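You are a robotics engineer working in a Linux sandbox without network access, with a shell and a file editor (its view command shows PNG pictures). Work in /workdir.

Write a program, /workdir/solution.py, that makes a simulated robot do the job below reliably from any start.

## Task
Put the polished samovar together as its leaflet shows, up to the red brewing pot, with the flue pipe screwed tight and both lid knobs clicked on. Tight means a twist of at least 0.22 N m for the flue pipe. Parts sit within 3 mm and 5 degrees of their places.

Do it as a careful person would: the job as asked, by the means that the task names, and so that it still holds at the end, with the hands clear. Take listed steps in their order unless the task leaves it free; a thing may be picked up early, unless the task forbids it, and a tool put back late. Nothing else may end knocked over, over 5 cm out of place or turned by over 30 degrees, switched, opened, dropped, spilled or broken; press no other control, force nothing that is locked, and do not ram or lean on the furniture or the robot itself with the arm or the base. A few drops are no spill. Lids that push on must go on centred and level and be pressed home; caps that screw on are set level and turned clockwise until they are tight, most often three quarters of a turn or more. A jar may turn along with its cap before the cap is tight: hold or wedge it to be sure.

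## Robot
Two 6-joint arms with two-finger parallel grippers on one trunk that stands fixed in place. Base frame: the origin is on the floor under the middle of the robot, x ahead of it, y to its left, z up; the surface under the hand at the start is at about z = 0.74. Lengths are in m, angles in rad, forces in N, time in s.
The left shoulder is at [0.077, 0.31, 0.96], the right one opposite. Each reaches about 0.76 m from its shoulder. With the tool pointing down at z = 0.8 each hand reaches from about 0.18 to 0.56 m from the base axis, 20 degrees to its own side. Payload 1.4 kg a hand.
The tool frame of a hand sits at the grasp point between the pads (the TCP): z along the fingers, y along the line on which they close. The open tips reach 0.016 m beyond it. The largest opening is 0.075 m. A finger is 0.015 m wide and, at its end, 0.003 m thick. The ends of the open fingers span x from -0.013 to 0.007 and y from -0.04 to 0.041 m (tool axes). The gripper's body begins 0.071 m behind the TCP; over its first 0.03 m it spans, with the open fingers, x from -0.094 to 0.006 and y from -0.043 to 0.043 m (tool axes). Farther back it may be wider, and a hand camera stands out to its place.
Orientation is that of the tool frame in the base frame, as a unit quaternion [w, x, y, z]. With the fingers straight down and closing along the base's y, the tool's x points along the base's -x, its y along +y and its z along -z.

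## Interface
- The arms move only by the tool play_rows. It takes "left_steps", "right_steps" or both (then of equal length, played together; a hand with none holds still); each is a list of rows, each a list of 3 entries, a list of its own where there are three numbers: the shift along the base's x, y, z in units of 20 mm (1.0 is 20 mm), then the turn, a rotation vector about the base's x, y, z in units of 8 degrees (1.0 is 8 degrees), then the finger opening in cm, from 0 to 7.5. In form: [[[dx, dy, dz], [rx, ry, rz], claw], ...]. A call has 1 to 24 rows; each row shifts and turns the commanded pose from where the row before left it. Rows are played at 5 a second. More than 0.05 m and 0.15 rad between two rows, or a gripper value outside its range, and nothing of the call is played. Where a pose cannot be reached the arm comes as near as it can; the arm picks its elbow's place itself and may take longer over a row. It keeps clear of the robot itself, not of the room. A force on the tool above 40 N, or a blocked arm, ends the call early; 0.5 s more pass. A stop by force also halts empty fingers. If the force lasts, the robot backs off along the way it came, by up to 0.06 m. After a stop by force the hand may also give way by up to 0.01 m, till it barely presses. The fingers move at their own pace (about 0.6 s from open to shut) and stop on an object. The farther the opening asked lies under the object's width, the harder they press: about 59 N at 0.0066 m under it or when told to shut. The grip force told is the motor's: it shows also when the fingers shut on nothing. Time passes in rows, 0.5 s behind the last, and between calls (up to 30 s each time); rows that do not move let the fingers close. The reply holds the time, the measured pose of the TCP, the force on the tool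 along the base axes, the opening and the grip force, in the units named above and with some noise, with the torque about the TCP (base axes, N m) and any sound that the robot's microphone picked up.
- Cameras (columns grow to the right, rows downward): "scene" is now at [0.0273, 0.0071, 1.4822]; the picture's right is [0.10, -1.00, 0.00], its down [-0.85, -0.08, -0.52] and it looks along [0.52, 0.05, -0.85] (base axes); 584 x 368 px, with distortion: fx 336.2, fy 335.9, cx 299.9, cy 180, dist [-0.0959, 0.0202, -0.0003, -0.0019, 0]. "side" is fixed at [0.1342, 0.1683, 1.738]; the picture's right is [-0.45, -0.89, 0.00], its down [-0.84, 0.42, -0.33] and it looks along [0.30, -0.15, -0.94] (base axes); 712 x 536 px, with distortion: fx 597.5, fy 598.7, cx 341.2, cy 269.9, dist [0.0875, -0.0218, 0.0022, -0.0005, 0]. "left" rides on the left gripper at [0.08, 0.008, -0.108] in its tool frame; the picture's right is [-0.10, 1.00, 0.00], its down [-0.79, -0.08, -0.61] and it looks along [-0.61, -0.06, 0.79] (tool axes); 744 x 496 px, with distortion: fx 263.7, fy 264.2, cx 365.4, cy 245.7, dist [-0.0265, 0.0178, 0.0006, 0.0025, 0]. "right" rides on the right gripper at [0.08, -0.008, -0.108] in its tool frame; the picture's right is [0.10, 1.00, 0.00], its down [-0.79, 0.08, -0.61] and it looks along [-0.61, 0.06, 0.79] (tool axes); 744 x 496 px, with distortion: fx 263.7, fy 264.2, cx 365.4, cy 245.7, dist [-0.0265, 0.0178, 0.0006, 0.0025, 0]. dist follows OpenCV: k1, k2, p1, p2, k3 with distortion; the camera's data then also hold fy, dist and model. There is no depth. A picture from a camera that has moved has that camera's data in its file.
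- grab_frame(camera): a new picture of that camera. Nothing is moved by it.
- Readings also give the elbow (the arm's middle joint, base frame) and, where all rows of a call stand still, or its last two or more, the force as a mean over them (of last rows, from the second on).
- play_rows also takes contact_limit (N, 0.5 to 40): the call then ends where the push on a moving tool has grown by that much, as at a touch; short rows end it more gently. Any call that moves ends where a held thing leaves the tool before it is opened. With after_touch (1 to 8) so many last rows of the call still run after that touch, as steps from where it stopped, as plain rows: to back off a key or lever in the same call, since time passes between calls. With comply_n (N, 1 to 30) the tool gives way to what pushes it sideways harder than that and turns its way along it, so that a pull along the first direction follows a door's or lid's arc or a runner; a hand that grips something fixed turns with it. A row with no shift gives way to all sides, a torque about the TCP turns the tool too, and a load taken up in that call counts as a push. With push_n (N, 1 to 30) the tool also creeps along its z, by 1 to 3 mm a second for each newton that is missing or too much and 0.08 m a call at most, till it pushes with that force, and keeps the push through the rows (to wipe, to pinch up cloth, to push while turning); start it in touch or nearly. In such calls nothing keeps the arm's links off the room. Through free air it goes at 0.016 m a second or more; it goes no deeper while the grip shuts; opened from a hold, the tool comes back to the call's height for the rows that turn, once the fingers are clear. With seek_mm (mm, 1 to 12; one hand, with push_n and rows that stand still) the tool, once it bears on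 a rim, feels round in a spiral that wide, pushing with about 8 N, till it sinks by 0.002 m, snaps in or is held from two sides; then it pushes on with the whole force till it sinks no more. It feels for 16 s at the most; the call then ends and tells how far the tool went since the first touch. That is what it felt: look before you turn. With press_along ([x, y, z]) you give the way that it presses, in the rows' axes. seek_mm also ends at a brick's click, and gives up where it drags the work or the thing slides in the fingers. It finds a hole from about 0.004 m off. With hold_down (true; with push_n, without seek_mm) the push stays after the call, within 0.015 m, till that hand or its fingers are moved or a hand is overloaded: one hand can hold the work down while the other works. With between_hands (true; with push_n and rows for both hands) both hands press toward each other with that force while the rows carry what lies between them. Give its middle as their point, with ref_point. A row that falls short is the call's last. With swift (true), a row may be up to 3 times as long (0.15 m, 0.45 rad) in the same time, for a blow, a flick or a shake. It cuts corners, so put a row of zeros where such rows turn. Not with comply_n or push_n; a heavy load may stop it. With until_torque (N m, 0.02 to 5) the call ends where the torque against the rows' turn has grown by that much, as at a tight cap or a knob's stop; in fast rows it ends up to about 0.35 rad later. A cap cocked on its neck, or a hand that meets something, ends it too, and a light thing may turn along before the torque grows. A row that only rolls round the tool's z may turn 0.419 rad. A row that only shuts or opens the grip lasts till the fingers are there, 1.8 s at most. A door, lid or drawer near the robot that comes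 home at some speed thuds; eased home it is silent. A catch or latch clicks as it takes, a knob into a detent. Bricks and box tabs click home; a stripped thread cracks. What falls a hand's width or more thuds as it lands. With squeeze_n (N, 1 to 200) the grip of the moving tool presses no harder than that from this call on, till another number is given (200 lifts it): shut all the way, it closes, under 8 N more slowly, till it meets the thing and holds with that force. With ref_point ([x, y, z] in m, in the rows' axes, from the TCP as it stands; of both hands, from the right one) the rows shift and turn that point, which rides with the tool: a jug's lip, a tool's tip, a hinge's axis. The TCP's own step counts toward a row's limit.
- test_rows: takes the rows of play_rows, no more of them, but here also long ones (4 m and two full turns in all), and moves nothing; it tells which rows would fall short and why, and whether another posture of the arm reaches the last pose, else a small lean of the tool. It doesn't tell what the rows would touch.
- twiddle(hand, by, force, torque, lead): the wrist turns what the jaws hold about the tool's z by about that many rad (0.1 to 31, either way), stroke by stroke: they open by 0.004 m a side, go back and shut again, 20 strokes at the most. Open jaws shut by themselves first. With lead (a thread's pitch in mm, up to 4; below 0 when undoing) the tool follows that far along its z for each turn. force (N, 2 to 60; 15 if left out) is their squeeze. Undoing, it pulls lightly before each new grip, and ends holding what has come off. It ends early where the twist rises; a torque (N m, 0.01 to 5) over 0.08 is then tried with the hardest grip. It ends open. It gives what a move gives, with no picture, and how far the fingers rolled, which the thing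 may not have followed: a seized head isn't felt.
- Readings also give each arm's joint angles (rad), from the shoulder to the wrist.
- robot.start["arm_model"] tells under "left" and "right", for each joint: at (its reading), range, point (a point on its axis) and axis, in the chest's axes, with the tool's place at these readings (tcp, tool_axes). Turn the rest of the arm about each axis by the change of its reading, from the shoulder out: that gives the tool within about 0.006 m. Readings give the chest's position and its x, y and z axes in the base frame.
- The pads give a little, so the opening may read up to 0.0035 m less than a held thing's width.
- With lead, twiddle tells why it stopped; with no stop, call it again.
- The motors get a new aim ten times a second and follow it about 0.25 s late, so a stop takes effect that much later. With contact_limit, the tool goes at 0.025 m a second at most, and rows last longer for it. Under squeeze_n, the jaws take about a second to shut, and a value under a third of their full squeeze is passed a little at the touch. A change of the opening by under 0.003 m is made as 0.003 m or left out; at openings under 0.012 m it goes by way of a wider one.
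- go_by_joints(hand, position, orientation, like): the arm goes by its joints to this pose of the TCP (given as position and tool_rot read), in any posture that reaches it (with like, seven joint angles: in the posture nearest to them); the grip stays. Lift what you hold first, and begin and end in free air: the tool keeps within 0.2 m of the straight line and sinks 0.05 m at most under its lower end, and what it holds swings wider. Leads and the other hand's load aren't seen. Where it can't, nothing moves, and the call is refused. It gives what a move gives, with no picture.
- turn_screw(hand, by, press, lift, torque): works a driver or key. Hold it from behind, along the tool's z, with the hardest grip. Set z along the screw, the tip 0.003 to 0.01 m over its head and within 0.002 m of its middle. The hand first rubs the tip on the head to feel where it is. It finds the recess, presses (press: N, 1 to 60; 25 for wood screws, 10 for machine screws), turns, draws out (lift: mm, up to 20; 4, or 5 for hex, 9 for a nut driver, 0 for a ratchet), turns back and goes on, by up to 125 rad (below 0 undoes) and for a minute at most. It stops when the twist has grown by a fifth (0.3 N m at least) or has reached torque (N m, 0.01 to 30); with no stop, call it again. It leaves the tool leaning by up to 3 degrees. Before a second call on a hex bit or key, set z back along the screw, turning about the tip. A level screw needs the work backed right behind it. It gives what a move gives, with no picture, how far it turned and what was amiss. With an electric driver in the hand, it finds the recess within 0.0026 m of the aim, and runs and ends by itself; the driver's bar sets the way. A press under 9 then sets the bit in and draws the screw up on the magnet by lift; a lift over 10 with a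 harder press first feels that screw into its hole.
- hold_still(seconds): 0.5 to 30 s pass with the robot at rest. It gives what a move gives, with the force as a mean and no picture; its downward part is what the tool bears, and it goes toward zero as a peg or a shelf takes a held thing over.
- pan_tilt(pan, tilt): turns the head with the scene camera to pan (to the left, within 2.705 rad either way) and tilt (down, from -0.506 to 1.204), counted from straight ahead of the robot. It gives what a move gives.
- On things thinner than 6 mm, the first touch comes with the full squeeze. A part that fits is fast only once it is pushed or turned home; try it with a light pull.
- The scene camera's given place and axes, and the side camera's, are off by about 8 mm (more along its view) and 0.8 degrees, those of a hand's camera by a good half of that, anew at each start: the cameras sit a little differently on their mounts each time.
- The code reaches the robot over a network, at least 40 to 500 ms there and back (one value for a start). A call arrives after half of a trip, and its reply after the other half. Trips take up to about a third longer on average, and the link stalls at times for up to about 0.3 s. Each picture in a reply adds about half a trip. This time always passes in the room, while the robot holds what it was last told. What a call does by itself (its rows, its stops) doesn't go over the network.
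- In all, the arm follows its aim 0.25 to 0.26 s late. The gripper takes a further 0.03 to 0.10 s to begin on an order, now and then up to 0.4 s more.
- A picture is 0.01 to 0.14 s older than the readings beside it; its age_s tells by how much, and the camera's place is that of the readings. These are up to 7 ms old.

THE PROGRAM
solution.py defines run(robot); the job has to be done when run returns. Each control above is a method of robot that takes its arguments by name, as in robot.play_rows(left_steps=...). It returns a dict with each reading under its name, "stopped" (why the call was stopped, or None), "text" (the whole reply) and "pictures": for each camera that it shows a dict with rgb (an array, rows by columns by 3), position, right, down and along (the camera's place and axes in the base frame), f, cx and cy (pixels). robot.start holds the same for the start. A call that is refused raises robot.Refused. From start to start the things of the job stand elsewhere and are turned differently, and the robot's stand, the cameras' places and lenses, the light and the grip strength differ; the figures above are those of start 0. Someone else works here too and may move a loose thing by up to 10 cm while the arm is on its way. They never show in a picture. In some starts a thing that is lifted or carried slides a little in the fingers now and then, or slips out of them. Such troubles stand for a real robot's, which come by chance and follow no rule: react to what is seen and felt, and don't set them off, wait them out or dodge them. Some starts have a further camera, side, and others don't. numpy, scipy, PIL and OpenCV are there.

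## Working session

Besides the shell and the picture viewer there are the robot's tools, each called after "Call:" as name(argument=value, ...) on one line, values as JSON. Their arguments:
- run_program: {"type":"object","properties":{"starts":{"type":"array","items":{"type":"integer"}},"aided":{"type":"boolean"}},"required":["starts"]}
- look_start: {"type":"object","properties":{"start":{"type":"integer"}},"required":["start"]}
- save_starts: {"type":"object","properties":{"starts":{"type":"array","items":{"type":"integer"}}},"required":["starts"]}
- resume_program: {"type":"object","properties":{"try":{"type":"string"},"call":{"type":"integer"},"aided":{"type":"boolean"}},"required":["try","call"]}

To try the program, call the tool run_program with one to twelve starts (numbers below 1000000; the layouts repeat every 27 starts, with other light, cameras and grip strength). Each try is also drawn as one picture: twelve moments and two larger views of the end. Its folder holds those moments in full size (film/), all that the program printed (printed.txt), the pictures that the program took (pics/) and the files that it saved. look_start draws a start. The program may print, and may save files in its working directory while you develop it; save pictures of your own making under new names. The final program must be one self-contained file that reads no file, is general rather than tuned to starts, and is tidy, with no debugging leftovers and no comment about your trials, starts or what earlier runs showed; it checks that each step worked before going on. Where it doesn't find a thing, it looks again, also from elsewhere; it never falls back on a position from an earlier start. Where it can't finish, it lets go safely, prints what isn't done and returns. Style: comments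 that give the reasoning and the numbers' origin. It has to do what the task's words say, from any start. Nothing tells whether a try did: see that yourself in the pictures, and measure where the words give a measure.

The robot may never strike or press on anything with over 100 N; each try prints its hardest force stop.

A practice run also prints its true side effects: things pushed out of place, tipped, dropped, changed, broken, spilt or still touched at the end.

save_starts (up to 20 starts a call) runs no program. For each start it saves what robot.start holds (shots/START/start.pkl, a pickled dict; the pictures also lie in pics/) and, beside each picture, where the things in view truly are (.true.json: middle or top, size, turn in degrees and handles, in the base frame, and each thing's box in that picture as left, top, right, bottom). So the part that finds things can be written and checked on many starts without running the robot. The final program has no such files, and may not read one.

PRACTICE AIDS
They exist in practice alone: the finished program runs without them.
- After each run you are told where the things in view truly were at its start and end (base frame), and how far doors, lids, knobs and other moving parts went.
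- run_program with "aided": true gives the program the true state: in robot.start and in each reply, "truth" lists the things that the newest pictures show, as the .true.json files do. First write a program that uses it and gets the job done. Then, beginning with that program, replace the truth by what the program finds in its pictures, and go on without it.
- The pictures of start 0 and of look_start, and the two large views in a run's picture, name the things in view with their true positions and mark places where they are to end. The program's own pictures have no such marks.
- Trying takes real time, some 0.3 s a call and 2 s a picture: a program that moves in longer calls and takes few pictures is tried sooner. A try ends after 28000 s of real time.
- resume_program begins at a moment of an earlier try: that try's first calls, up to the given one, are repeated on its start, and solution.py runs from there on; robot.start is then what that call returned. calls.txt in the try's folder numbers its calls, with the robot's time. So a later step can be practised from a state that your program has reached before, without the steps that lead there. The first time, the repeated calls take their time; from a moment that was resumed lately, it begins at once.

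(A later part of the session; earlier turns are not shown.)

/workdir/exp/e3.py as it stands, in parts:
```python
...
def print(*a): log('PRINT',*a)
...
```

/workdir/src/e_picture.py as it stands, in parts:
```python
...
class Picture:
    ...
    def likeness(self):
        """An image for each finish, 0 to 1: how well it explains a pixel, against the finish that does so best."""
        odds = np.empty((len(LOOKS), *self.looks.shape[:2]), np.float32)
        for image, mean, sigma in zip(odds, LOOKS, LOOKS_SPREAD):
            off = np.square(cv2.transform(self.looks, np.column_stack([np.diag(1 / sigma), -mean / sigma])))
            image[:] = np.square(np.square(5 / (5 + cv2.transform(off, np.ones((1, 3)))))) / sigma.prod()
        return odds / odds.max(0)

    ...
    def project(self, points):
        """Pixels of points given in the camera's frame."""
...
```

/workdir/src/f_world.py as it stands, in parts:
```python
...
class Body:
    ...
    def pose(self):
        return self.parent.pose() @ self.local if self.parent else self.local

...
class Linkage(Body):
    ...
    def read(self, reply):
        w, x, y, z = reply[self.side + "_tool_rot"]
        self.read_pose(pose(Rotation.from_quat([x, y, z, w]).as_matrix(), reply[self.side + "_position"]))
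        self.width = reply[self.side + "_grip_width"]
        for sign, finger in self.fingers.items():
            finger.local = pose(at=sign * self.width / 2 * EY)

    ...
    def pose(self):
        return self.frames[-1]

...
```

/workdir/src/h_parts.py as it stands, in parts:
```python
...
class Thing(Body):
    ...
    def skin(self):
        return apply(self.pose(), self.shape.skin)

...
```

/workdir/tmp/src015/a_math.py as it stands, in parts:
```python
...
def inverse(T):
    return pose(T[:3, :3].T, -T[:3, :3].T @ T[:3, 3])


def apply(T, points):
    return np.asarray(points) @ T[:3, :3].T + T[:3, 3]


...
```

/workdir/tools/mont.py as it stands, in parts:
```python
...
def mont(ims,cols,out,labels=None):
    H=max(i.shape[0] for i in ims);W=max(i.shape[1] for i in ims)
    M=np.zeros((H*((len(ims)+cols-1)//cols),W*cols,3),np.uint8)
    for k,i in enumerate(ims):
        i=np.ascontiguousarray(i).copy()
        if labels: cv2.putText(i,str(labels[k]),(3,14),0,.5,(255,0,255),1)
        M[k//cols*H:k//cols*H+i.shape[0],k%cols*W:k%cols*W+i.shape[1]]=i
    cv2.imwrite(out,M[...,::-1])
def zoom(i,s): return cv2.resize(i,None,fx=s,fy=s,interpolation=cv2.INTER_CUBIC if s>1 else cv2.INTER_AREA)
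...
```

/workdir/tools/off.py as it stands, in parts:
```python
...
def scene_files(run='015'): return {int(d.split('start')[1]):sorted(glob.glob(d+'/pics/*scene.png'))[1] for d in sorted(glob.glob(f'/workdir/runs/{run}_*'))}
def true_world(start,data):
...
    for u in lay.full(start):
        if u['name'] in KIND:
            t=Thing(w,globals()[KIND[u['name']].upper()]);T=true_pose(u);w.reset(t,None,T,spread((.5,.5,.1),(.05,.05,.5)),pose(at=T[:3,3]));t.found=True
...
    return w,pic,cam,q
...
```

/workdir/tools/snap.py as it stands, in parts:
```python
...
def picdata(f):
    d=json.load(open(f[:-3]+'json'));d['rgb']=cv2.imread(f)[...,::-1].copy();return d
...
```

```bash
cd /workdir && cat src/m_job.py exp/dev.py exp/e3.py tools/fs.py tools/off.py sub.py
```

```text
# ----------------------------------------------------------------------------
# The job
# ----------------------------------------------------------------------------

class Seat:
    """Where a part belongs (mm), in the frame of the part `on` that centres it. They meet `entry` mm above
    that, and the part stands `proud` till it is fastened."""

    def __init__(self, kind, on, at, entry, proud=0, rot=np.eye(3)):
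        self.kind, self.on, self.rot = kind, on, rot
        self.at, self.entry, self.proud = np.array(at) * MM, entry * MM, proud * MM


SEATS = [  # in the leaflet's order
    Seat(RING, FOOT, (0, 0, 30), 10),
    Seat(URN, FOOT, (0, 0, 47), 18),
    Seat(PIPE, FOOT, (0, 0, 58), 14, proud=8),
    Seat(HANDLE, URN, (81, 0, 89.8), 11, rot=rot_x(np.pi / 2)),
    Seat(HANDLE, URN, (-81, 0, 89.8), 11, rot=rot_x(np.pi / 2)),
    Seat(KEY, URN, (0, -86, 27.2), 19),
    Seat(LID, PIPE, (0, 0, 95), 32),
    Seat(KNOB, LID, (44, 0, 13), 8.5, proud=1.5),
    Seat(KNOB, LID, (-44, 0, 13), 8.5, proud=1.5),
    Seat(CROWN, PIPE, (0, 0, 121), 15),
    Seat(POT, CROWN, (0, 0, 22), 7),
    Seat(CAP, POT, (0, 0, 51), 7),
]


class Job(Hands):
    def __init__(self, robot):
        super().__init__(robot)
        kinds = FOOT, RING, URN, PIPE, HANDLE, HANDLE, KEY, LID, KNOB, KNOB, CROWN, POT, CAP
        self.loose = [Thing(self.world, kind) for kind in kinds]
        self.holder = Thing(self.world, HOLDER)
        self.table = None  # corners of the part of the table that may be used
        self.ghost = []  # clouds of points where the samovar is going to stand

    def the(self, kind):
        return next(thing for thing in self.world.things if thing.kind is kind)

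    def free_places(self, thing, T):
        """Poses on the table in which `thing` has room and the same side up as in T.
        Gives one list for each of some spots, the handiest spot first."""
        others = [other.skin() for other in self.world.things if other.found and other is not thing]
        taken = cKDTree(thinned(np.vstack(others + self.world.clutter + self.ghost)[:, :2], 5 * MM))
        skin = apply(T, thing.shape.coarse_skin)
        T = shifted(T, -np.r_[apply(T, thing.shape.centre)[:2], apply(T, thing.shape.skin)[:, 2].min()])
        radius = length((skin - skin.mean(0))[:, :2]).max()
        (x0, y0), (x1, y1) = self.table
        grid = np.mgrid[max(x0 + 0.7 * radius, 0.26):x1:0.01, y0 + 0.7 * radius:y1 - radius:0.01].reshape(2, -1).T
        room = taken.query(grid)[0]
        # An arm works best about 0.33 m from its shoulder.
        reach = np.min([length(grid - shoulder(side)[:2]) for side in SIDES], 0)
        merit = np.where(room > 25 * MM, np.minimum(room, radius + 0.06) - 2 * np.square(reach - 0.33), -FAR)
        for _ in range(16):
            if merit.max() == -FAR:
                return
            spot = np.r_[grid[merit.argmax()], TABLE_Z]
            merit[length(grid - spot[:2]) < 0.05] = -FAR
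            poses = [turned(pose(at=spot), steps) @ T for steps in range(0, TURNS, 2)]
            yield [each for each in poses if taken.query(apply(each, thing.shape.coarse_skin)[:, :2])[0].min() > 14 * MM]

    def shift(self, thing, move):
        """Carries out a move that ends on the table."""
        self.pick(thing, move)
        self.lower(move.arm, lambda: move.goal)
        self.let_go(move.arm, None)
        self.rise(move.arm)
        self.eyes.check(move.arm, thing)

    def stopover(self, planner, onward):
        """The best move to a free place, counting the cost `onward(pose)` of going on from there."""
        thing, best, spots = planner.thing, Move(), 0
        picks = planner.picks()
        for poses in self.free_places(thing, thing.pose()) if picks else ():
            for T in poses:
                move = planner.best(picks, [T] if T[2, 2] > 0.9 else thing.kind.alike(T))
                if move.cost < best.cost and (cost := move.cost + onward(move.goal)) < best.cost:
                    best = dataclasses.replace(move, cost=cost)
            spots += bool(best)
            if best.cost < picks[0].cost + 3 * spots:
                break
        return best

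    def make_way(self, thing, depth):
        """Sets aside a part that keeps the hands from `thing`."""
        near = sorted((other for other in self.loose if other is not thing),
                      key=lambda other: length(other.middle() - thing.middle()))[:5]
        for group in (group for count in (1, 2) for group in itertools.combinations(near, count)):
            if depth < 2 and Planner(thing, but=group).picks():
                return self.set_aside(group[0], depth + 1)
        raise Setback(f"no hand can get at {thing}")

    def set_aside(self, thing, depth=0):
        for _ in range(2):
            if not Planner(thing).picks():
                self.make_way(thing, depth)
        if not (move := self.stopover(Planner(thing), Planner(thing, also=self.ghost).pick_cost)):
            raise Setback(f"there is no room to set {thing} aside")
        self.shift(thing, move)

    def prepare(self, thing, goals, rise=HOVER, grips=None):
        """A move that takes `thing` to one of `goals`. If there is none, makes one possible: by
        setting the thing down elsewhere to grip it anew, or by clearing away what is in the way."""
        for _ in range(4):
            planner = Planner(thing, grips)
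            if not (picks := planner.picks()):
                self.make_way(thing, 0)
            elif move := planner.best(picks, goals, rise):
                return move
            elif move := self.stopover(planner, lambda T: planner.best(planner.picks(T), goals, rise).cost):
                self.shift(thing, move)
            else:
                break
        raise Setback(f"no hand can take {thing} to its place")

    def choose_site(self):
        """The urn's pose over the table: with its tap to the robot, in reach of both arms, and where
        the fewest parts have to make way."""
        def cost(site):
            outline = cKDTree(apply(site, URN.shape.coarse_skin)[:, :2])
            near = [thing for thing in self.loose if thing.kind not in (FOOT, RING, URN)
                    and outline.query(thing.middle()[:2])[0] < 40 * MM]
            return len({*near, *self.lying_on(site)}) + np.square((site[:2, 3] - [0.34, 0.03]) / [0.06, 0.07]).sum()

        # The foot's pads lie 46 mm from its middle. To screw the pipe, a hand has to point straight
        # down at z = 0.93, which it can up to 0.42 m from its shoulder.
        front = max(0.32, self.table[0, 0] + 50 * MM)
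        side = min(SIDES, key=lambda side: length(self.the(PIPE).middle() + 0.1 * EY - shoulder(side)))
        facing = min(map(shoulder, SIDES), key=lambda point: length(self.holder.middle() - point))
        sites = [pose(rot_z(bearing(facing[:2] - [x, y]) + np.pi / 2), (x, y, TABLE_Z)) for x in np.arange(front, front + 0.06, 0.01)
                 for y in np.arange(-0.2, 0.2, 0.01) if length([x, y] - shoulder(side)[:2]) < 0.4]
        return min(sites, key=cost)

    def lying_on(self, site):
        return [thing for thing in self.loose if thing.kind is not FOOT
                and length(apply(thing.pose(), thing.shape.coarse_skin)[:, :2] - site[:2, 3]).min() < 74 * MM]

    def place_foot(self):
        if self.table is None:
            # The table is square to the robot, so it reaches at least as far as the things on it.
            soles = np.vstack([thing.skin() for thing in self.world.things if thing.found])
            soles = soles[soles[:, 2] < TABLE_Z + 18 * MM, :2]
            self.table = np.array([soles.min(0), soles.max(0)])
        site, foot = self.choose_site(), self.the(FOOT)
        self.site = site
        self.ghost = [apply(site, kind.shape.skin + height * MM * EZ) for kind, height in ((URN, 47), (POT, 201))]
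        for thing in self.lying_on(site):
            self.set_aside(thing)
        self.shift(foot, self.prepare(foot, FOOT.alike(site)))
        self.loose.remove(foot)

    def clear_round_site(self):
        """Sets aside the parts that the hands could hardly get at once the urn stands."""
        for thing in self.loose:
            if thing.kind is not URN and length(thing.middle() - self.the(FOOT).middle()) < 0.2:
                now, later = (Planner(thing, but=self.loose, also=also).pick_cost() for also in ((), self.ghost))
                if later > now + 2:
                    self.set_aside(thing)

    def stand_pipe(self, seat):
        """Stands the pipe on its threaded end, where a hand can take it from above to its seat."""
        pipe = self.the(PIPE)
        if pipe.pose()[2, 2] < 0.9:
            planner, goals = Planner(pipe, [PIPE_END]), PIPE.alike(self.pose_of(seat))
            good = (poses for poses in self.free_places(pipe, pose())
                    if poses and planner.best(planner.picks(poses[0]), goals, seat.entry + 20 * MM))
            self.shift(pipe, self.prepare(pipe, sum(itertools.islice(good, 3), [])))

    def pose_of(self, seat):
        """The urn is turned to suit the foot's four pads, and every later part to suit the urn."""
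        yaw = bearing(self.the(URN).pose()[:, 0])
        if seat.kind in (RING, URN):
            yaw = bearing(self.site[:, 0])
            yaw += wrap(bearing(self.the(FOOT).pose()[:, 0]) - yaw, np.pi / 2)
        return pose(rot_z(yaw) @ seat.rot, apply(self.the(seat.on).pose(), seat.at))

    def sits(self, thing, seat):
        """Whether it is well within the 3 mm and 5 degrees asked for."""
        off = min((change_between(T, thing.pose()) for T in thing.kind.alike(self.pose_of(seat))), key=length)
        turn = off[3:5] if thing.kind.fold == TURNS else off[3:]
        return length(off[:3]) < 2.6 * MM and length(turn) < 3.5 * DEG

    def fit(self, seat):
        kind, under = seat.kind, self.the(seat.on)
        if kind is URN:
            self.clear_round_site()
        if kind is PIPE:
            self.stand_pipe(seat)
        thing = min((thing for thing in self.loose if thing.kind is kind),
                    key=lambda thing: (thing.parent is None, length(thing.middle() - self.pose_of(seat)[:3, 3])))
        move = self.prepare(thing, kind.alike(self.pose_of(seat)), seat.entry + 20 * MM, [PIPE_END] if kind is PIPE else None)
        arm, turn = move.arm, inverse(self.pose_of(seat)) @ move.goal
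        turn = min(kind.alike(pose()), key=lambda T: np.abs(T - turn).sum())

        def goal():
            return self.pose_of(seat) @ turn

        self.pick(thing, move)
        arm.heard = ""
        self.lower(arm, goal, [under], seat.entry, seat.proud)
        if kind is PIPE:
            self.screw_tight(arm, goal, [under])
        if kind is KNOB:
            self.click_on(arm)
        self.let_go(arm, under)
        self.rise(arm)
        self.eyes.check(arm, under, thing)
        if not self.sits(thing, seat):
            raise Setback(f"{thing} does not sit right")
        self.loose.remove(thing)

    def recover(self):
        """Gets the hands clear after a setback, and finds what has been lost."""
        for arm in self.arms:
            if arm.held and arm.width < arm.grip.width / 2:
                thing = arm.held
                self.let_go(arm, None)
                thing.found = False
            if arm.pose()[2, 3] < 1.0:
                self.rise(arm)
        if not all(thing.found for thing in self.loose):
            for arm in self.arms:
                self.park(arm)
            self.eyes.find()

    def persist(self, step, *arguments):
        for _ in range(5):
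            try:
                return step(*arguments)
            except Setback as setback:
                print(f"trying again: {setback}")
                self.recover()
        raise Setback("too many setbacks")


# ---- development hooks ----
import pickle,time,sys,os,json
np.set_printoptions(precision=1,suppress=True,linewidth=200)
U=spread(1,1);LOG=open('log.txt','w');D=dict(pic=0,call=0,t=0,truth={},robot=None);SNAPS=open('snaps.pkl','wb')
_print=print
def log(*a): _print(f"[{D['call']} {D['t']:.0f}s]",*a,file=LOG,flush=True)
KIND={'samovar foot':'foot','vent ring':'ring','samovar urn':'urn','flue pipe':'pipe','samovar lid':'lid','lid knob':'knob','samovar crown':'crown','red brewing pot':'pot','brewing pot lid':'cap','tap key':'key','samovar handle':'handle','polishing holder':'holder'}
def true_pose(t):
    k=KIND[t['name']];R=rot_z(t['yaw']*DEG);c=np.array(t['centre'])
    if k=='handle': return pose(R@rot_x(np.pi/2),c)
    if k=='pipe':
        if t['tilt']<80: return None
        R=R@rot_y(np.pi/2);return pose(R,c-R@[0,0,.068])
    if t['tilt']>1: return None
    c=c-R@{'urn':[0,-.027,0],'pot':[.002,0,0]}.get(k,[0,0,0]);c[2]=t['foot_top_z'][0]
    return pose(R,c)
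SHORT={id(globals()[k.upper()].shape):k for k in KIND.values()}
def nm(t): return SHORT.get(id(t.shape),'f') if t else '-'
class Spy:
    def __init__(s,robot): s.r=robot;s.start=robot.start;s.Refused=robot.Refused;D['robot']=s
    def __getattr__(s,n):
        def f(**kw):
            r=getattr(s.r,n)(**kw);D['call']+=1;D['t']=r.get('t',D['t']);D['last']=r
            if r.get('pictures'): D['pic']+=1;D['data']=list(r['pictures'].values())[0];D['truth']=r.get('truth',[])
            if r.get('stopped'): log('STOPPED',r['stopped'])
            for l in r.get('text','').split('\n'):
                if 'sound' in l or 'heard' in l or 'micro' in l: log('SOUND',l,[k for k in r if not k.startswith(('left','right'))])
            return r
        return f
def hook(cls,name,after=None,before=None):
    f=getattr(cls,name)
    def g(*a,**k):
        if before: before(*a,**k)
        r=f(*a,**k)
        if after: after(r,*a,**k)
        return r
    setattr(cls,name,g)
def true_of(t):
    c=[u for u in D['truth'] if KIND.get(u['name'])==nm(t)]
    return min(c,key=lambda u:length(u['centre']-t.middle())) if c else None
def after_look(fits,eyes,arm,*wanted):
    w=eyes.world;s=''
    for t in wanted:
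        if t is None: continue
        u=true_of(t);T=t.pose()
        s+=f" | {nm(t)} {T[:3,3]*1e3} tilt {angle_between(T[:3,2],EZ)/DEG:.1f}"
        if u: s+=f" true {np.array(u['centre'][:2])*1e3} {np.array(u['foot_top_z'])*1e3} {u['tilt']}"
    log('look',arm.side[0],' '.join(f'{nm(t)}:{q:.2f}' for t,q in fits.items() if q is not None),s)
    pickle.dump(dict(pic=D['pic'],call=D['call'],side=arm.side,cam=arm.camera.pose(),tool=arm.pose(),width=arm.width,things=[(nm(t),t.pose(),fits.get(t),nm(t.parent) if isinstance(t.parent,Thing) else 'arm' if t.parent else None) for t in w.things if t.found],truth=D['truth']),SNAPS);SNAPS.flush()
hook(Eyes,'look',after_look)
def after_glide(r,a,T,*x,**k):
    spot=a.held.local[:,3] if a.held else [0,0,0,1]
    log('  glide',a.side[0],'err',((a.pose()-T)@spot)[:3]*1e3,'z %.1f'%((a.pose()@spot)[2]*1e3),a.reply[a.side+'_force'],a.reply[a.side+'_moment'][2] if 'push' in k else 'L' if 'learn' in k else '')
hook(Arm,'glide',after_glide)
hook(Arm,'set_opening',lambda r,a,*x,**k:log('  opening %.1f width %.1f'%(a.opening*1e3,a.width*1e3),a.reply[a.side+'_gripper_force']))
hook(Space,'way_to',lambda r,s,g:log('  way',s.arm.side[0],len(r),g))
ARMF=('q','q_seen','command','sent','lag','opening','load','mount')
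def save_state(h,name,**extra):
    B=h.world.bodies;ix=lambda b:None if b is None else B.index(b)
    pickle.dump(dict(cov=h.world.cov,b=[(ix(b.parent),b.local,getattr(b,'found',None)) for b in B],clutter=h.world.clutter,call=D['call'],extra=extra,
        arms=[dict({k:getattr(a,k) for k in ARMF},held=ix(a.held)) for a in h.arms]),open(f'state_{name}.pkl','wb'));log('=== STATE',name,'cpu %.0f'%time.process_time())
def load_state(h,f):
    S=pickle.load(open(f,'rb'));B=h.world.bodies;g=lambda i:None if i is None else B[i];h.world.cov=S['cov'];h.world.clutter=S['clutter'];D['call']=S['call']
    for b,(p,l,fo) in zip(B,S['b']): b.parent=g(p);b.local=l;b.found=fo
    for a,d in zip(h.arms,S['arms']): a.__dict__.update(d);a.held=g(a.held);a.read(h.robot.start)
    return S['extra']
def from_truth(h,truth):
    w=h.world;left=list(w.things)
    hs=[u for u in truth if u['name']=='samovar handle']
    if len(hs)==2 and not any(u['name']=='polishing holder' for u in truth):
        truth=truth+[dict(min(hs,key=lambda u:np.dot(u['centre'],rot_z(u['yaw']*DEG)[:,0])),name='polishing holder',tilt=0,foot_top_z=[.74])]
    for u in truth:
        t=next((t for t in left if nm(t)==KIND.get(u['name'])),None)
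        if t: left.remove(t);T=true_pose(u);w.reset(t,None,T,spread((1,1,.1),(.05,.05,.7)),pose(at=T[:3,3]));t.found=True
    lf=[u for u in truth if u['name']=='samovar leaflet']
    c,yaw=(lf[0]['centre'],lf[0]['yaw']) if lf else ([max(t.middle()[0] for t in w.things if t.found and t.middle()[1]>-.1)+.16,.13],-90)
    w.clutter.append(apply(pose(rot_z(yaw*DEG),[c[0],c[1],.74]),Shape(Hull(WOOD,[(x,y,z) for x in(-210,210) for y,z in((-97,0),(-90,0),(0,265))])).skin))
    return [nm(t) for t in left]
RESUME=None
def log_move(s,t,m): log('MOVE',nm(t),m.arm.side,'cost %.1f'%m.cost,'tilt %.0f'%(angle_between(m.tool[:3,2],-EZ)/DEG),'w %.0f'%(m.grip.width*1e3),'from',t.middle()[:2]*1e3,'to',m.goal[:3,3]*1e3);D.setdefault('moves',[]).append(f'{nm(t)}:{m.arm.side[0]}{m.cost:.0f}')
hook(Hands,'pick',before=log_move)
hook(Arm,'bear_down',lambda r,a,p:log('  bear',p,'z %.1f'%(a.held.pose()[2,3]*1e3),a.reply[a.side+'_force']))
hook(Job,'sits',lambda r,h,t,seat:log('SITS',nm(t),r,min((change_between(T,t.pose()) for T in t.kind.alike(h.pose_of(seat))),key=length)/U))
SERVO=open('servo.pkl','wb');_follow=Arm.follow
def follow(a,postures,pace,push=0.,learn=False):
    q0,c0,lag=a.q,a.command,a.lag.copy();_follow(a,postures,pace,push,learn)
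    pickle.dump(dict(side=a.side,call=D['call'],q0=q0,c0=c0,way=np.array(postures),c=a.command,q=a.q,jq=joints_read(a.side,a.reply),give=a.yield_to(postures[-1],push),push=push,pace=pace,learn=learn,held=nm(a.held),tau=a.torques,lag=lag,F=a.reply[a.side+'_force']),SERVO);SERVO.flush()
Arm.follow=follow
def print(*a): log('PRINT',*a)
def find(eyes):
    r=eyes.robot.grab_frame(camera='scene');w=eyes.world
    for t in w.things:
        if not t.found:
            c=[u for u in r['truth'] if KIND.get(u['name'])==nm(t) and not any(o.found and o.kind is t.kind and length(o.middle()-u['centre'])<.01 for o in w.things)]
            log('FIND',nm(t),t.middle()*1e3,c);T=true_pose(c[0]) if c else None
            if T is None: raise Setback('lost '+nm(t))
            w.reset(t,None,T,spread((2,2,.3),(.05,.05,2)),pose(at=T[:3,3]));t.found=True
Eyes.find=find
def run(robot):
    try: run_(robot)
    except Exception:
        import traceback;log(traceback.format_exc());_print(traceback.format_exc()[-400:])
        if type(robot).__name__=='Fake': raise
LAST=99
def run_(robot):
    robot=Spy(robot);h=Job(robot);w=h.world;first=0
    if RESUME:
        x=load_state(h,RESUME);first=x['i'];h.table=x['table'];h.ghost=x['ghost'];h.site=x['site'];h.loose=[w.things[i] for i in x['loose']]
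    elif type(robot.r).__name__=='Fake': from_truth(h,robot.start['truth'])
    else:
        for a in h.arms: h.park(a)
        log('missing',from_truth(h,robot.grab_frame(camera='scene')['truth']))
        for a in h.arms:
            h.travel(a,forward(a.side,[-.5*SIDES[a.side],.1,1.6,1.2,0,0]));h.eyes.look(a);h.eyes.look(a)
    try:
        for i,seat in enumerate([None]+SEATS):
            if i<first or i>LAST: continue
            save_state(h,f'{i}{SHORT[id(seat.kind.shape)] if seat else "foot"}',i=i,table=h.table,ghost=h.ghost,site=getattr(h,'site',None),loose=[w.things.index(t) for t in h.loose])
            h.persist(h.fit,seat) if seat else h.persist(h.place_foot)
        for a in h.arms: h.park(a)
    except Setback as e:
        log('GAVE UP',e);_print('gave up',i,e)
        if type(robot.r).__name__=='Fake': raise
exec(open('/workdir/tools/off.py').read())
def test(s,f,show=False):
    w=World();data=picdata(f);cam=Body(w,None,Picture(data).told,spread((8,8,14),.8));pic=Picture(data,cam);t0=time.process_time()
    if 'shots' in f:
        st=pickle.load(open(f'/workdir/shots/{s}/start.pkl','rb'));w.arms=[Linkage(w,h,st) for h in SIDES]
    Th=[Thing(w,k) for k in(LEAFLET,URN,FOOT,LID,POT,HOLDER,RING,CROWN,PIPE,CAP,KEY,KNOB,KNOB)]
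    for x in(0,60): w.reset(Thing(w,HANDLE),Th[5],pose(rot_x(np.pi/2),np.array([x,0,16.6])*MM),spread(.7,1))
    S=Search(w,pic);out=''
    for t in Th:
        M=[x.middle()[1] for x in w.things if x.found and x.kind in(URN,FOOT,LID,POT)];m=np.mean(M) if len(M)>2 else .15
        S.find(t,t.kind.rests[:1],lambda p:.8*ramp(abs(p[...,1]-m),.42,.55));t.sp,t.q=S.last
    for t in Th:
        U=[u for u in lay.full(s) if KIND.get(u['name'])==nm(t)];n=nm(t)[:4];sc=sorted((x[0] for x in t.sp if not t.found or length(x[1][:2,3]-t.pose()[:2,3])>.03+t.shape.radius),reverse=True)+[0]
        if not t.found: out+=f' {n}:MISS({sc[0]:.2f},{t.q:.2f})';continue
        out+=f' {n}:{max(x[0] for x in t.sp)*100:.0f}/{sc[0]*100:.0f}'
        if U:
            T=min((true_pose(u) for u in U),key=lambda T:length(T[:3,3]-t.pose()[:3,3]));e=length(apply(T,t.shape.centre)-t.middle())
            k=2 if t.kind is PIPE else 0;a=wrap(bearing(T[:,k])-bearing(t.pose()[:,k]),np.pi if t.kind in(PIPE,KEY) else 2*np.pi)/DEG
            if e>.04: out+=f'WRONG{e*1e3:.0f}'
            elif t.kind in(URN,POT,HOLDER,PIPE,KEY) and abs(a)>5: out+=f'({a:.0f}d)'
    print(s,'%.0fs'%(time.process_time()-t0),out,flush=True)
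    return overlay(dict(file=f,cam=cam.pose(),things=[(nm(t) if t.kind is not LEAFLET else 'leaflet',t.pose()) for t in w.things if t.found]),None,800)
if __name__=='__main__':
    F=scene_files();mont([test(s,F[s]) for s in eval(sys.argv[1])][:4],2,'/workdir/tmp/a.png')
"""Offline worlds from saved pictures."""
exec(open('/workdir/tools/snap.py').read().split("if __name__")[0])
import lay
_d=open('/workdir/exp/dev.py').read();exec(_d[_d.index('KIND={'):_d.index('class Spy')])
def scene_files(run='015'): return {int(d.split('start')[1]):sorted(glob.glob(d+'/pics/*scene.png'))[1] for d in sorted(glob.glob(f'/workdir/runs/{run}_*'))}
def true_world(start,data):
    w=World();pic=Picture(data);cam=Body(w,None,pic.told,spread((8,8,14),.8));pic.camera=cam
    for u in lay.full(start):
        if u['name'] in KIND:
            t=Thing(w,globals()[KIND[u['name']].upper()]);T=true_pose(u);w.reset(t,None,T,spread((.5,.5,.1),(.05,.05,.5)),pose(at=T[:3,3]));t.found=True
    q={nm(t):w.sight([pic],t) for t in sorted(w.things,key=lambda t:(t.kind is PIPE,-t.shape.radius))}
    return w,pic,cam,q
class Still(World):
    """The world of one snapshot."""
    def __init__(s,F,doubt=spread(.7,.2)):
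        super().__init__();s.cam=Body(s,None,F['cam'],doubt);s.extra=placed_of(F)[len(F['things']):];s.pic=Picture(picdata(F['file']),s.cam)
        for k,T,q,par in F['things']:
            t=Thing(s,globals()[k.upper()]);s.reset(t,None,T,spread(.5,.5));t.found=True;t.q=q;t.par=par
    def placed(s,*a): return super().placed(*a)+s.extra
def sub(f,a,b,n=1):
    f=f if '/' in f else __import__('glob').glob(f'/workdir/src/{f}_*')[0]
    s=open(f).read();assert a in s,(f,a);open(f,'w').write(s.replace(a,b) if n==0 else s.replace(a,b,n))
def between(f,a,b,new):
    f=f if '/' in f else __import__('glob').glob(f'/workdir/src/{f}_*')[0]
    s=open(f).read();i=s.index(a);j=s.index(b,i) if b else len(s);open(f,'w').write(s[:i]+new+s[j:])
```

```bash
cd /workdir && cat tools/snap.py tools/lay.py tools/mont.py tools/fake.py tools/dry.sh tools/mk.py; export OMP_NUM_THREADS=1; time python tools/fs.py "sorted(F)"
```

```text
"""Offline access to a dev run's looks."""
import sys,os,glob,json,pickle,time
os.environ['OMP_NUM_THREADS']=os.environ['OPENBLAS_NUM_THREADS']='1'
sys.path.insert(0,'/workdir/tools')
from mont import *
for f in sorted(glob.glob('/workdir/src/*.py')): exec(compile(open(f).read(),f,'exec'))
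np.set_printoptions(precision=1,suppress=True,linewidth=170)
SH={k:globals()[k.upper()].shape for k in 'foot ring urn pipe lid knob crown pot cap key handle holder leaflet'.split()}
def rundir(r):
    r=str(r).split('.');return glob.glob(f'/workdir/runs/{int(r[0]):03d}_start'+(r[1] if r[1:] else '*'))[0]
def picdata(f):
    d=json.load(open(f[:-3]+'json'));d['rgb']=cv2.imread(f)[...,::-1].copy();return d
def snaps(r):
    d=rundir(r);S=[];f=open(d+'/snaps.pkl','rb')
    while True:
        try: x=pickle.load(f);S+=x if isinstance(x,list) else [x]
        except EOFError: break
    P=sorted((f for f in glob.glob(d+'/pics/*.png') if '/000_' not in f),key=lambda f:int(f.split('/')[-1].split('_')[0]))
    for i,s in enumerate(S): s['file']=P[s.get('pic',i+1)-1];s['run']=r
    return {s['call']:s for s in S}
def placed_of(F):
    pl=[(SH[t[0]],t[1]) for t in F['things']]
    if F.get('tool') is not None: pl+=[(FINGERS[s],F['tool']@pose(at=s*F['width']/2*EY)) for s in(-1,1)]+[(PALM,F['tool'])]
    return pl
def outlines(F,pic,far=.5,fingers=False):
    pl=placed_of(F);O=[]
    for k in range(len(F['things'])+2*fingers):
        if length(apply(pl[k][1],pl[k][0].centre)-F['cam'][:3,3])>far: continue
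        o=Outline(pic,F['cam'],[pl[k]]+pl[:k]+pl[k+1:]);o.k=k;o.name=F['things'][k][0] if k<len(F['things']) else 'f'
        if len(o.pixels)>10: O.append(o)
    return O
def overlay(F,kind=None,S=400,pad=14,dots=True):
    data=picdata(F['file']);pic=Picture(data);O=outlines(F,pic,1.5,F.get('tool') is not None);sg=-1 if F.get('tool') is not None else 1
    if kind:
        t=min((t for t in F['things'] if t[0]==kind),key=lambda t:length(t[1][:3,3]-(F['cam'] if sg>0 else F['tool'])[:3,3]))
        px=pic.project(apply(inverse(F['cam'])@t[1],SH[kind].skin));lo=px.min(0)-pad;hi=px.max(0)+pad
    else: lo,hi=np.zeros(2),pic.size
    s=S/(hi-lo).max()*sg;c=(lo+hi)/2;H=S if kind else S*2//3
    M=np.array([[s,0,S/2-s*c[0]],[0,s,H/2-s*c[1]]]);im=cv2.warpAffine(data['rgb'],M,(S,H),flags=cv2.INTER_CUBIC)
    for o in O*dots:
        for p,g in zip(o.pixels,o.signed): cv2.circle(im,tuple(np.round((M[:,:2]@p+M[:,2])*16).astype(int)),12,(0,255,255) if g else (255,0,255),-1,cv2.LINE_AA,4)
    return im
if __name__=='__main__':
    # snap.py "RUN.START:call:kind ..." [size] [pad] [dots]
    sel=[x.split(':') for x in sys.argv[1].split()];a=[int(x) for x in sys.argv[2:]];size=a[0] if a else 400
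    mont([overlay(snaps(r)[int(c)],k,size,*a[1:]) for r,c,k in sel],min(len(sel),1600//size),'/workdir/tmp/a.png',sys.argv[1].split())
import json,glob,pickle,sys
def truth(s):
    T={}
    for f in glob.glob(f'/workdir/shots/{s}/pics/*.true.json'):
        for t in json.load(open(f))['things']:
            T[(t['name'],tuple(t.get('centre',t.get('top',[]))))]=t
    return sorted(T.values(),key=lambda t:t['name'])
if __name__=='__main__':
  for s in map(int,sys.argv[1:]):
    d=pickle.load(open(f'/workdir/shots/{s}/start.pkl','rb'))
    print('==',s,d['left_position'],d['right_position'],d['chest position'],d['head pan, tilt'],{c:p['rgb'].shape for c,p in d['pictures'].items()})
    for t in truth(s): print('  ',{k:v for k,v in t.items() if k!='box'})
def full(s):
    T={}
    for k in (s%27,s%27+27):
        for t in truth(k): T[(t['name'],round(t['centre'][0],2),round(t['centre'][1],2))]=t
    return list(T.values())
import cv2,numpy as np,pickle
def mont(ims,cols,out,labels=None):
    H=max(i.shape[0] for i in ims);W=max(i.shape[1] for i in ims)
    M=np.zeros((H*((len(ims)+cols-1)//cols),W*cols,3),np.uint8)
    for k,i in enumerate(ims):
        i=np.ascontiguousarray(i).copy()
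        if labels: cv2.putText(i,str(labels[k]),(3,14),0,.5,(255,0,255),1)
        M[k//cols*H:k//cols*H+i.shape[0],k%cols*W:k%cols*W+i.shape[1]]=i
    cv2.imwrite(out,M[...,::-1])
def zoom(i,s): return cv2.resize(i,None,fx=s,fy=s,interpolation=cv2.INTER_CUBIC if s>1 else cv2.INTER_AREA)
def load(run): return pickle.load(open(f'/workdir/runs/{run}/log.pkl','rb'))
"""Kinematic dry run: python tools/fake.py START"""
import sys,os,pickle;sys.path.insert(0,'/workdir/tools');import lay
os.makedirs('/workdir/tmp/fake',exist_ok=True);os.chdir('/workdir/tmp/fake')
exec(compile(open('/workdir/solution.py').read(),'/workdir/solution.py','exec'))
class Fake:
    class Refused(Exception): pass
    def __init__(s,n):
        s.start=pickle.load(open(f'/workdir/shots/{n}/start.pkl','rb'));s.start['truth']=lay.full(n);s.r={k:v for k,v in s.start.items() if k!='pictures'};s.T={};s.t=0
        for h in SIDES:
            w,x,y,z=s.r[h+'_tool_rot'];s.T[h]=pose(Rotation.from_quat([x,y,z,w]).as_matrix(),s.r[h+'_position'])
    def play_rows(s,**k):
        for h in SIDES:
            for sh,ro,c in k.get(h+'_steps',[]):
                assert length(sh)*.02<.05 and length(ro)*8*DEG<.15,(sh,ro)
                s.T[h]=pose(rot_of(np.array(ro)*8*DEG)@s.T[h][:3,:3],s.T[h][:3,3]+np.array(sh)*.02);s.r[h+'_grip_width']=max(c/100,D.get('w',0));s.t+=.2
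            x,y,z,w=Rotation.from_matrix(s.T[h][:3,:3]).as_quat();s.r[h+'_tool_rot']=[w,x,y,z];s.r[h+'_position']=s.T[h][:3,3];s.r[h+'_mean force']=[0,0,0]
        s.t+=1;return dict(s.r,t=s.t,stopped=None,text='')
Arm.FRICTION=np.zeros(6);Arm.STIFFNESS=Arm.STIFFNESS*1e6;Arm.BACKLASH=0
Hands.screw_tight=lambda *a:0;Job.sits=lambda *a:True
Eyes.look=lambda s,arm,*w:{t:.7 for t in s.world.things}
hook(Hands,'pick',before=lambda s,t,m:D.update(w=m.grip.width))
print=_print
if __name__=='__main__': run(Fake(int(sys.argv[1])))
cd /workdir; export OMP_NUM_THREADS=1 OPENBLAS_NUM_THREADS=1
python tmp/p1.py "range(0,27,2)" > tmp/o1.txt 2>&1 & python tmp/p1.py "range(1,27,2)" > tmp/o2.txt 2>&1; wait; sort -n tmp/o1.txt tmp/o2.txt | cut -c1-260
import sys,glob,json
# usage: mk.py [extra files...]
src=''
for f in sorted(glob.glob('/workdir/src/*.py')):
    if f.endswith('e_picture.py') and not glob.glob('/workdir/src/d_shapes.py'):
        m=open('/workdir/exp/models.py').read().split('\n');m[2]='PV='+open('/workdir/exp/params.json').read();src+='\n'.join(m)+'\nSHAPES={k:build(k) for k in KIND.values()}\n'
    src+=open(f).read()
for f in sys.argv[1:]: src+=open(f).read()+'\n'
open('/workdir/solution.py','w').write(src.rstrip()+'\n')
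1 5s  f:80/45 urn:65/33(179d) foot:MISS(0.00,0.00) lid:95/90 pot:51/33 hold:77/0 ring:MISS(0.00,0.00) crow:91/43 pipe:65/38 cap:98/0 key:74/69(82d) knob:82/82 knob:82/82
2 5s  f:75/37 urn:71/33(-180d) foot:MISS(0.00,0.00) lid:96/92 pot:78/0 hold:79/0 ring:69/0 crow:89/42 pipe:72/53 cap:98/0 key:78/50WRONG410 knob:69/60 knob:60/60
4 5s  f:60/44 urn:68/34(177d) foot:MISS(0.00,0.00) lid:93/90 pot:71/0(179d) hold:75/0 ring:MISS(0.00,0.00) crow:89/42 pipe:74/50 cap:94/0 key:64/64WRONG371 knob:79/79WRONG412 knob:MISS(0.79,0.03)
5 5s  f:69/57 urn:72/33(-105d) foot:MISS(0.00,0.00) lid:98/92 pot:73/0 hold:79/0 ring:53/32 crow:90/47 pipe:75/0 cap:97/0 key:68/51(79d) knob:87/73 knob:73/73
6 5s  f:MISS(0.37,0.23) urn:85/32(-23d) foot:MISS(0.00,0.00) lid:90/90 pot:74/0 hold:77/0 ring:65/40 crow:89/48 pipe:62/49 cap:94/54 key:91/49WRONG426 knob:71/71 knob:71/71
7 5s  f:73/38 urn:81/35 foot:MISS(0.00,0.00) lid:92/90 pot:78/0 hold:80/0 ring:75/31 crow:91/46 pipe:58/32 cap:98/0 key:71/49(-83d) knob:86/86 knob:86/86
8 5s  f:68/45 urn:MISS(0.73,0.44) foot:MISS(0.00,0.00) lid:94/90 pot:49/0 hold:81/0 ring:MISS(0.00,0.00) crow:90/58 pipe:69/34 cap:81/40 key:MISS(0.69,0.36) knob:83/83 knob:84/84
9 5s  f:73/35 urn:72/36(-146d) foot:MISS(0.00,0.00) lid:97/91 pot:71/0 hold:78/0 ring:MISS(0.33,0.39) crow:91/42 pipe:75/33(7d) cap:98/0 key:50/45WRONG321 knob:71/71 knob:71/71
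10 4s  f:68/36 urn:82/33 foot:MISS(0.00,0.00) lid:86/81WRONG202 pot:78/0 hold:76/0 ring:61/0 crow:92/43 pipe:64/51(-8d) cap:97/0 key:64/57(52d) knob:84/84 knob:84/84
11 4s  f:79/36 urn:82/34 foot:MISS(0.00,0.00) lid:96/92 pot:77/0 hold:78/0 ring:66/0 crow:88/44 pipe:55/35(7d) cap:98/0 key:76/55(-49d) knob:83/80 knob:80/72
12 5s  f:61/41 urn:75/37 foot:MISS(0.00,0.00) lid:94/92 pot:69/33(-178d) hold:77/0 ring:37/32 crow:89/45 pipe:64/0(8d) cap:94/0 key:52/50WRONG325 knob:73/73 knob:73/73
13 5s  f:71/35 urn:77/33(-180d) foot:MISS(0.00,0.00) lid:96/91 pot:MISS(0.34,0.33) hold:84/30 ring:MISS(0.00,0.00) crow:46/41 pipe:72/48 cap:99/54 key:73/71WRONG413 knob:85/85 knob:81/81
real	1m2.655s
user	1m0.970s
sys	0m0.181s
```

View /workdir/tmp/a.png

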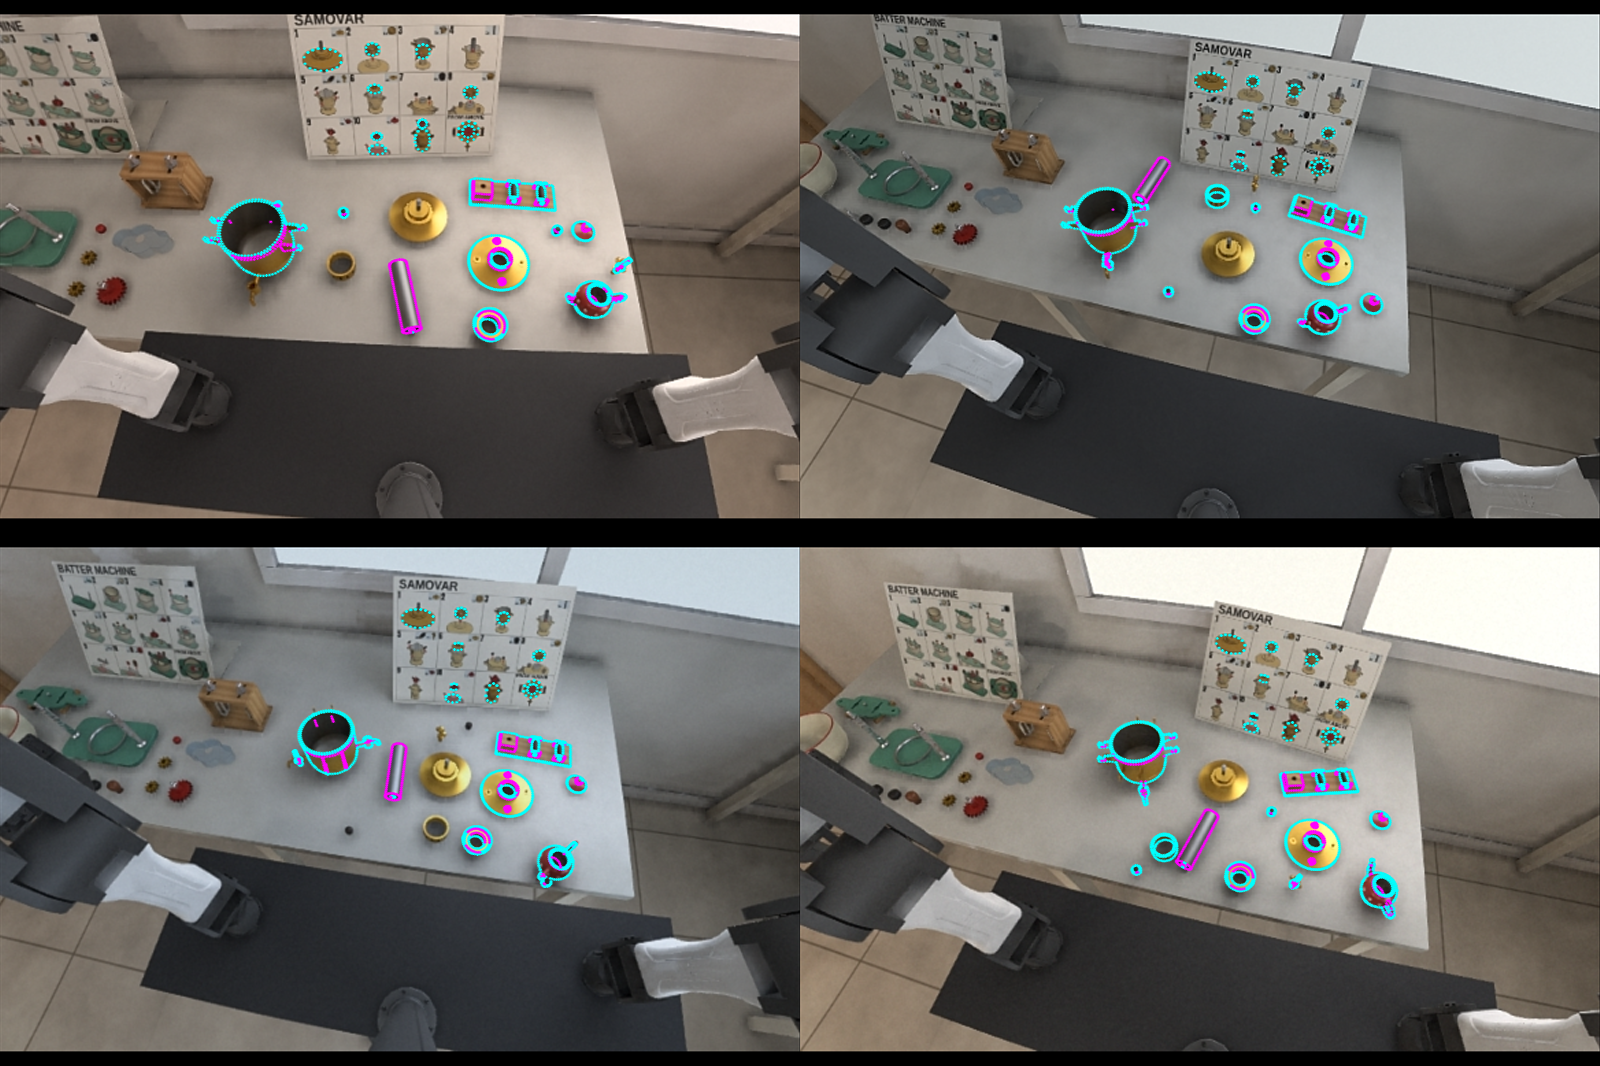

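```bash
cd /workdir && export OMP_NUM_THREADS=1 && cat > tmp/c1.py <<'E'
exec(open('/workdir/tools/off.py').read())
F=scene_files();ims=[]
COL=np.array([(90,60,90),(200,200,200),(255,200,0),(0,150,255),(0,120,120),(0,0,0),(255,0,0),(160,100,50),(60,60,140),(255,255,255)],np.uint8)
for s in eval(sys.argv[1]):
    data=picdata(F[s]);w,pic,cam,q=true_world(s,data)
    px=pic.project(apply(inverse(cam.pose()),np.vstack([t.skin() for t in w.things])));lo=(px.min(0)-5).astype(int);hi=(px.max(0)+5).astype(int)
    cut=lambda im:im[lo[1]:hi[1],lo[0]:hi[0]]
    z=790/(hi-lo)[0]
    ims+=[zoom(cut(data['rgb']),z),cv2.resize(cut(COL[pic.likeness.argmax(0)]),None,fx=z,fy=z,interpolation=cv2.INTER_NEAREST)]
    print(s,pic.size,pic.focal,{k:round(v or 0,2) for k,v in q.items()})
mont(ims,2,'/workdir/tmp/a.png')
E
python tmp/c1.py "[1,4,8,13]"
```

```text
1 [584 368] [299.4 299.1] {'urn': np.float64(0.64), 'holder': np.float64(0.77), 'foot': np.float64(0.79), 'pot': np.float64(0.72), 'lid': np.float64(0.77), 'key': np.float64(0.69), 'crown': np.float64(0.74), 'ring': np.float64(0.65), 'handle': np.float64(0.61), 'cap': np.float64(0.81), 'knob': np.float64(0.81), 'pipe': np.float64(0.82)}
4 [584 368] [265.9 265.6] {'urn': np.float64(0.67), 'holder': np.float64(0.75), 'foot': np.float64(0.78), 'pot': np.float64(0.69), 'lid': np.float64(0.75), 'key': np.float64(0.65), 'crown': np.float64(0.74), 'ring': np.float64(0.67), 'handle': np.float64(0.57), 'cap': np.float64(0.8), 'knob': np.float64(0.81), 'pipe': np.float64(0.72)}
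8 [584 368] [318.3 318. ] {'urn': np.float64(0.63), 'holder': np.float64(0.75), 'foot': np.float64(0.78), 'pot': np.float64(0.71), 'lid': np.float64(0.76), 'key': np.float64(0.72), 'crown': np.float64(0.65), 'ring': np.float64(0.58), 'handle': np.float64(0.63), 'cap': np.float64(0.8), 'knob': np.float64(0.82), 'pipe': np.float64(0.66)}
13 [584 368] [323.4 323.1] {'urn': np.float64(0.72), 'holder': np.float64(0.76), 'foot': np.float64(0.8), 'pot': np.float64(0.73), 'lid': np.float64(0.77), 'key': np.float64(0.71), 'crown': np.float64(0.72), 'ring': np.float64(0.69), 'handle': np.float64(0.69), 'cap': np.float64(0.8), 'knob': np.float64(0.82), 'pipe': np.float64(0.66)}
```

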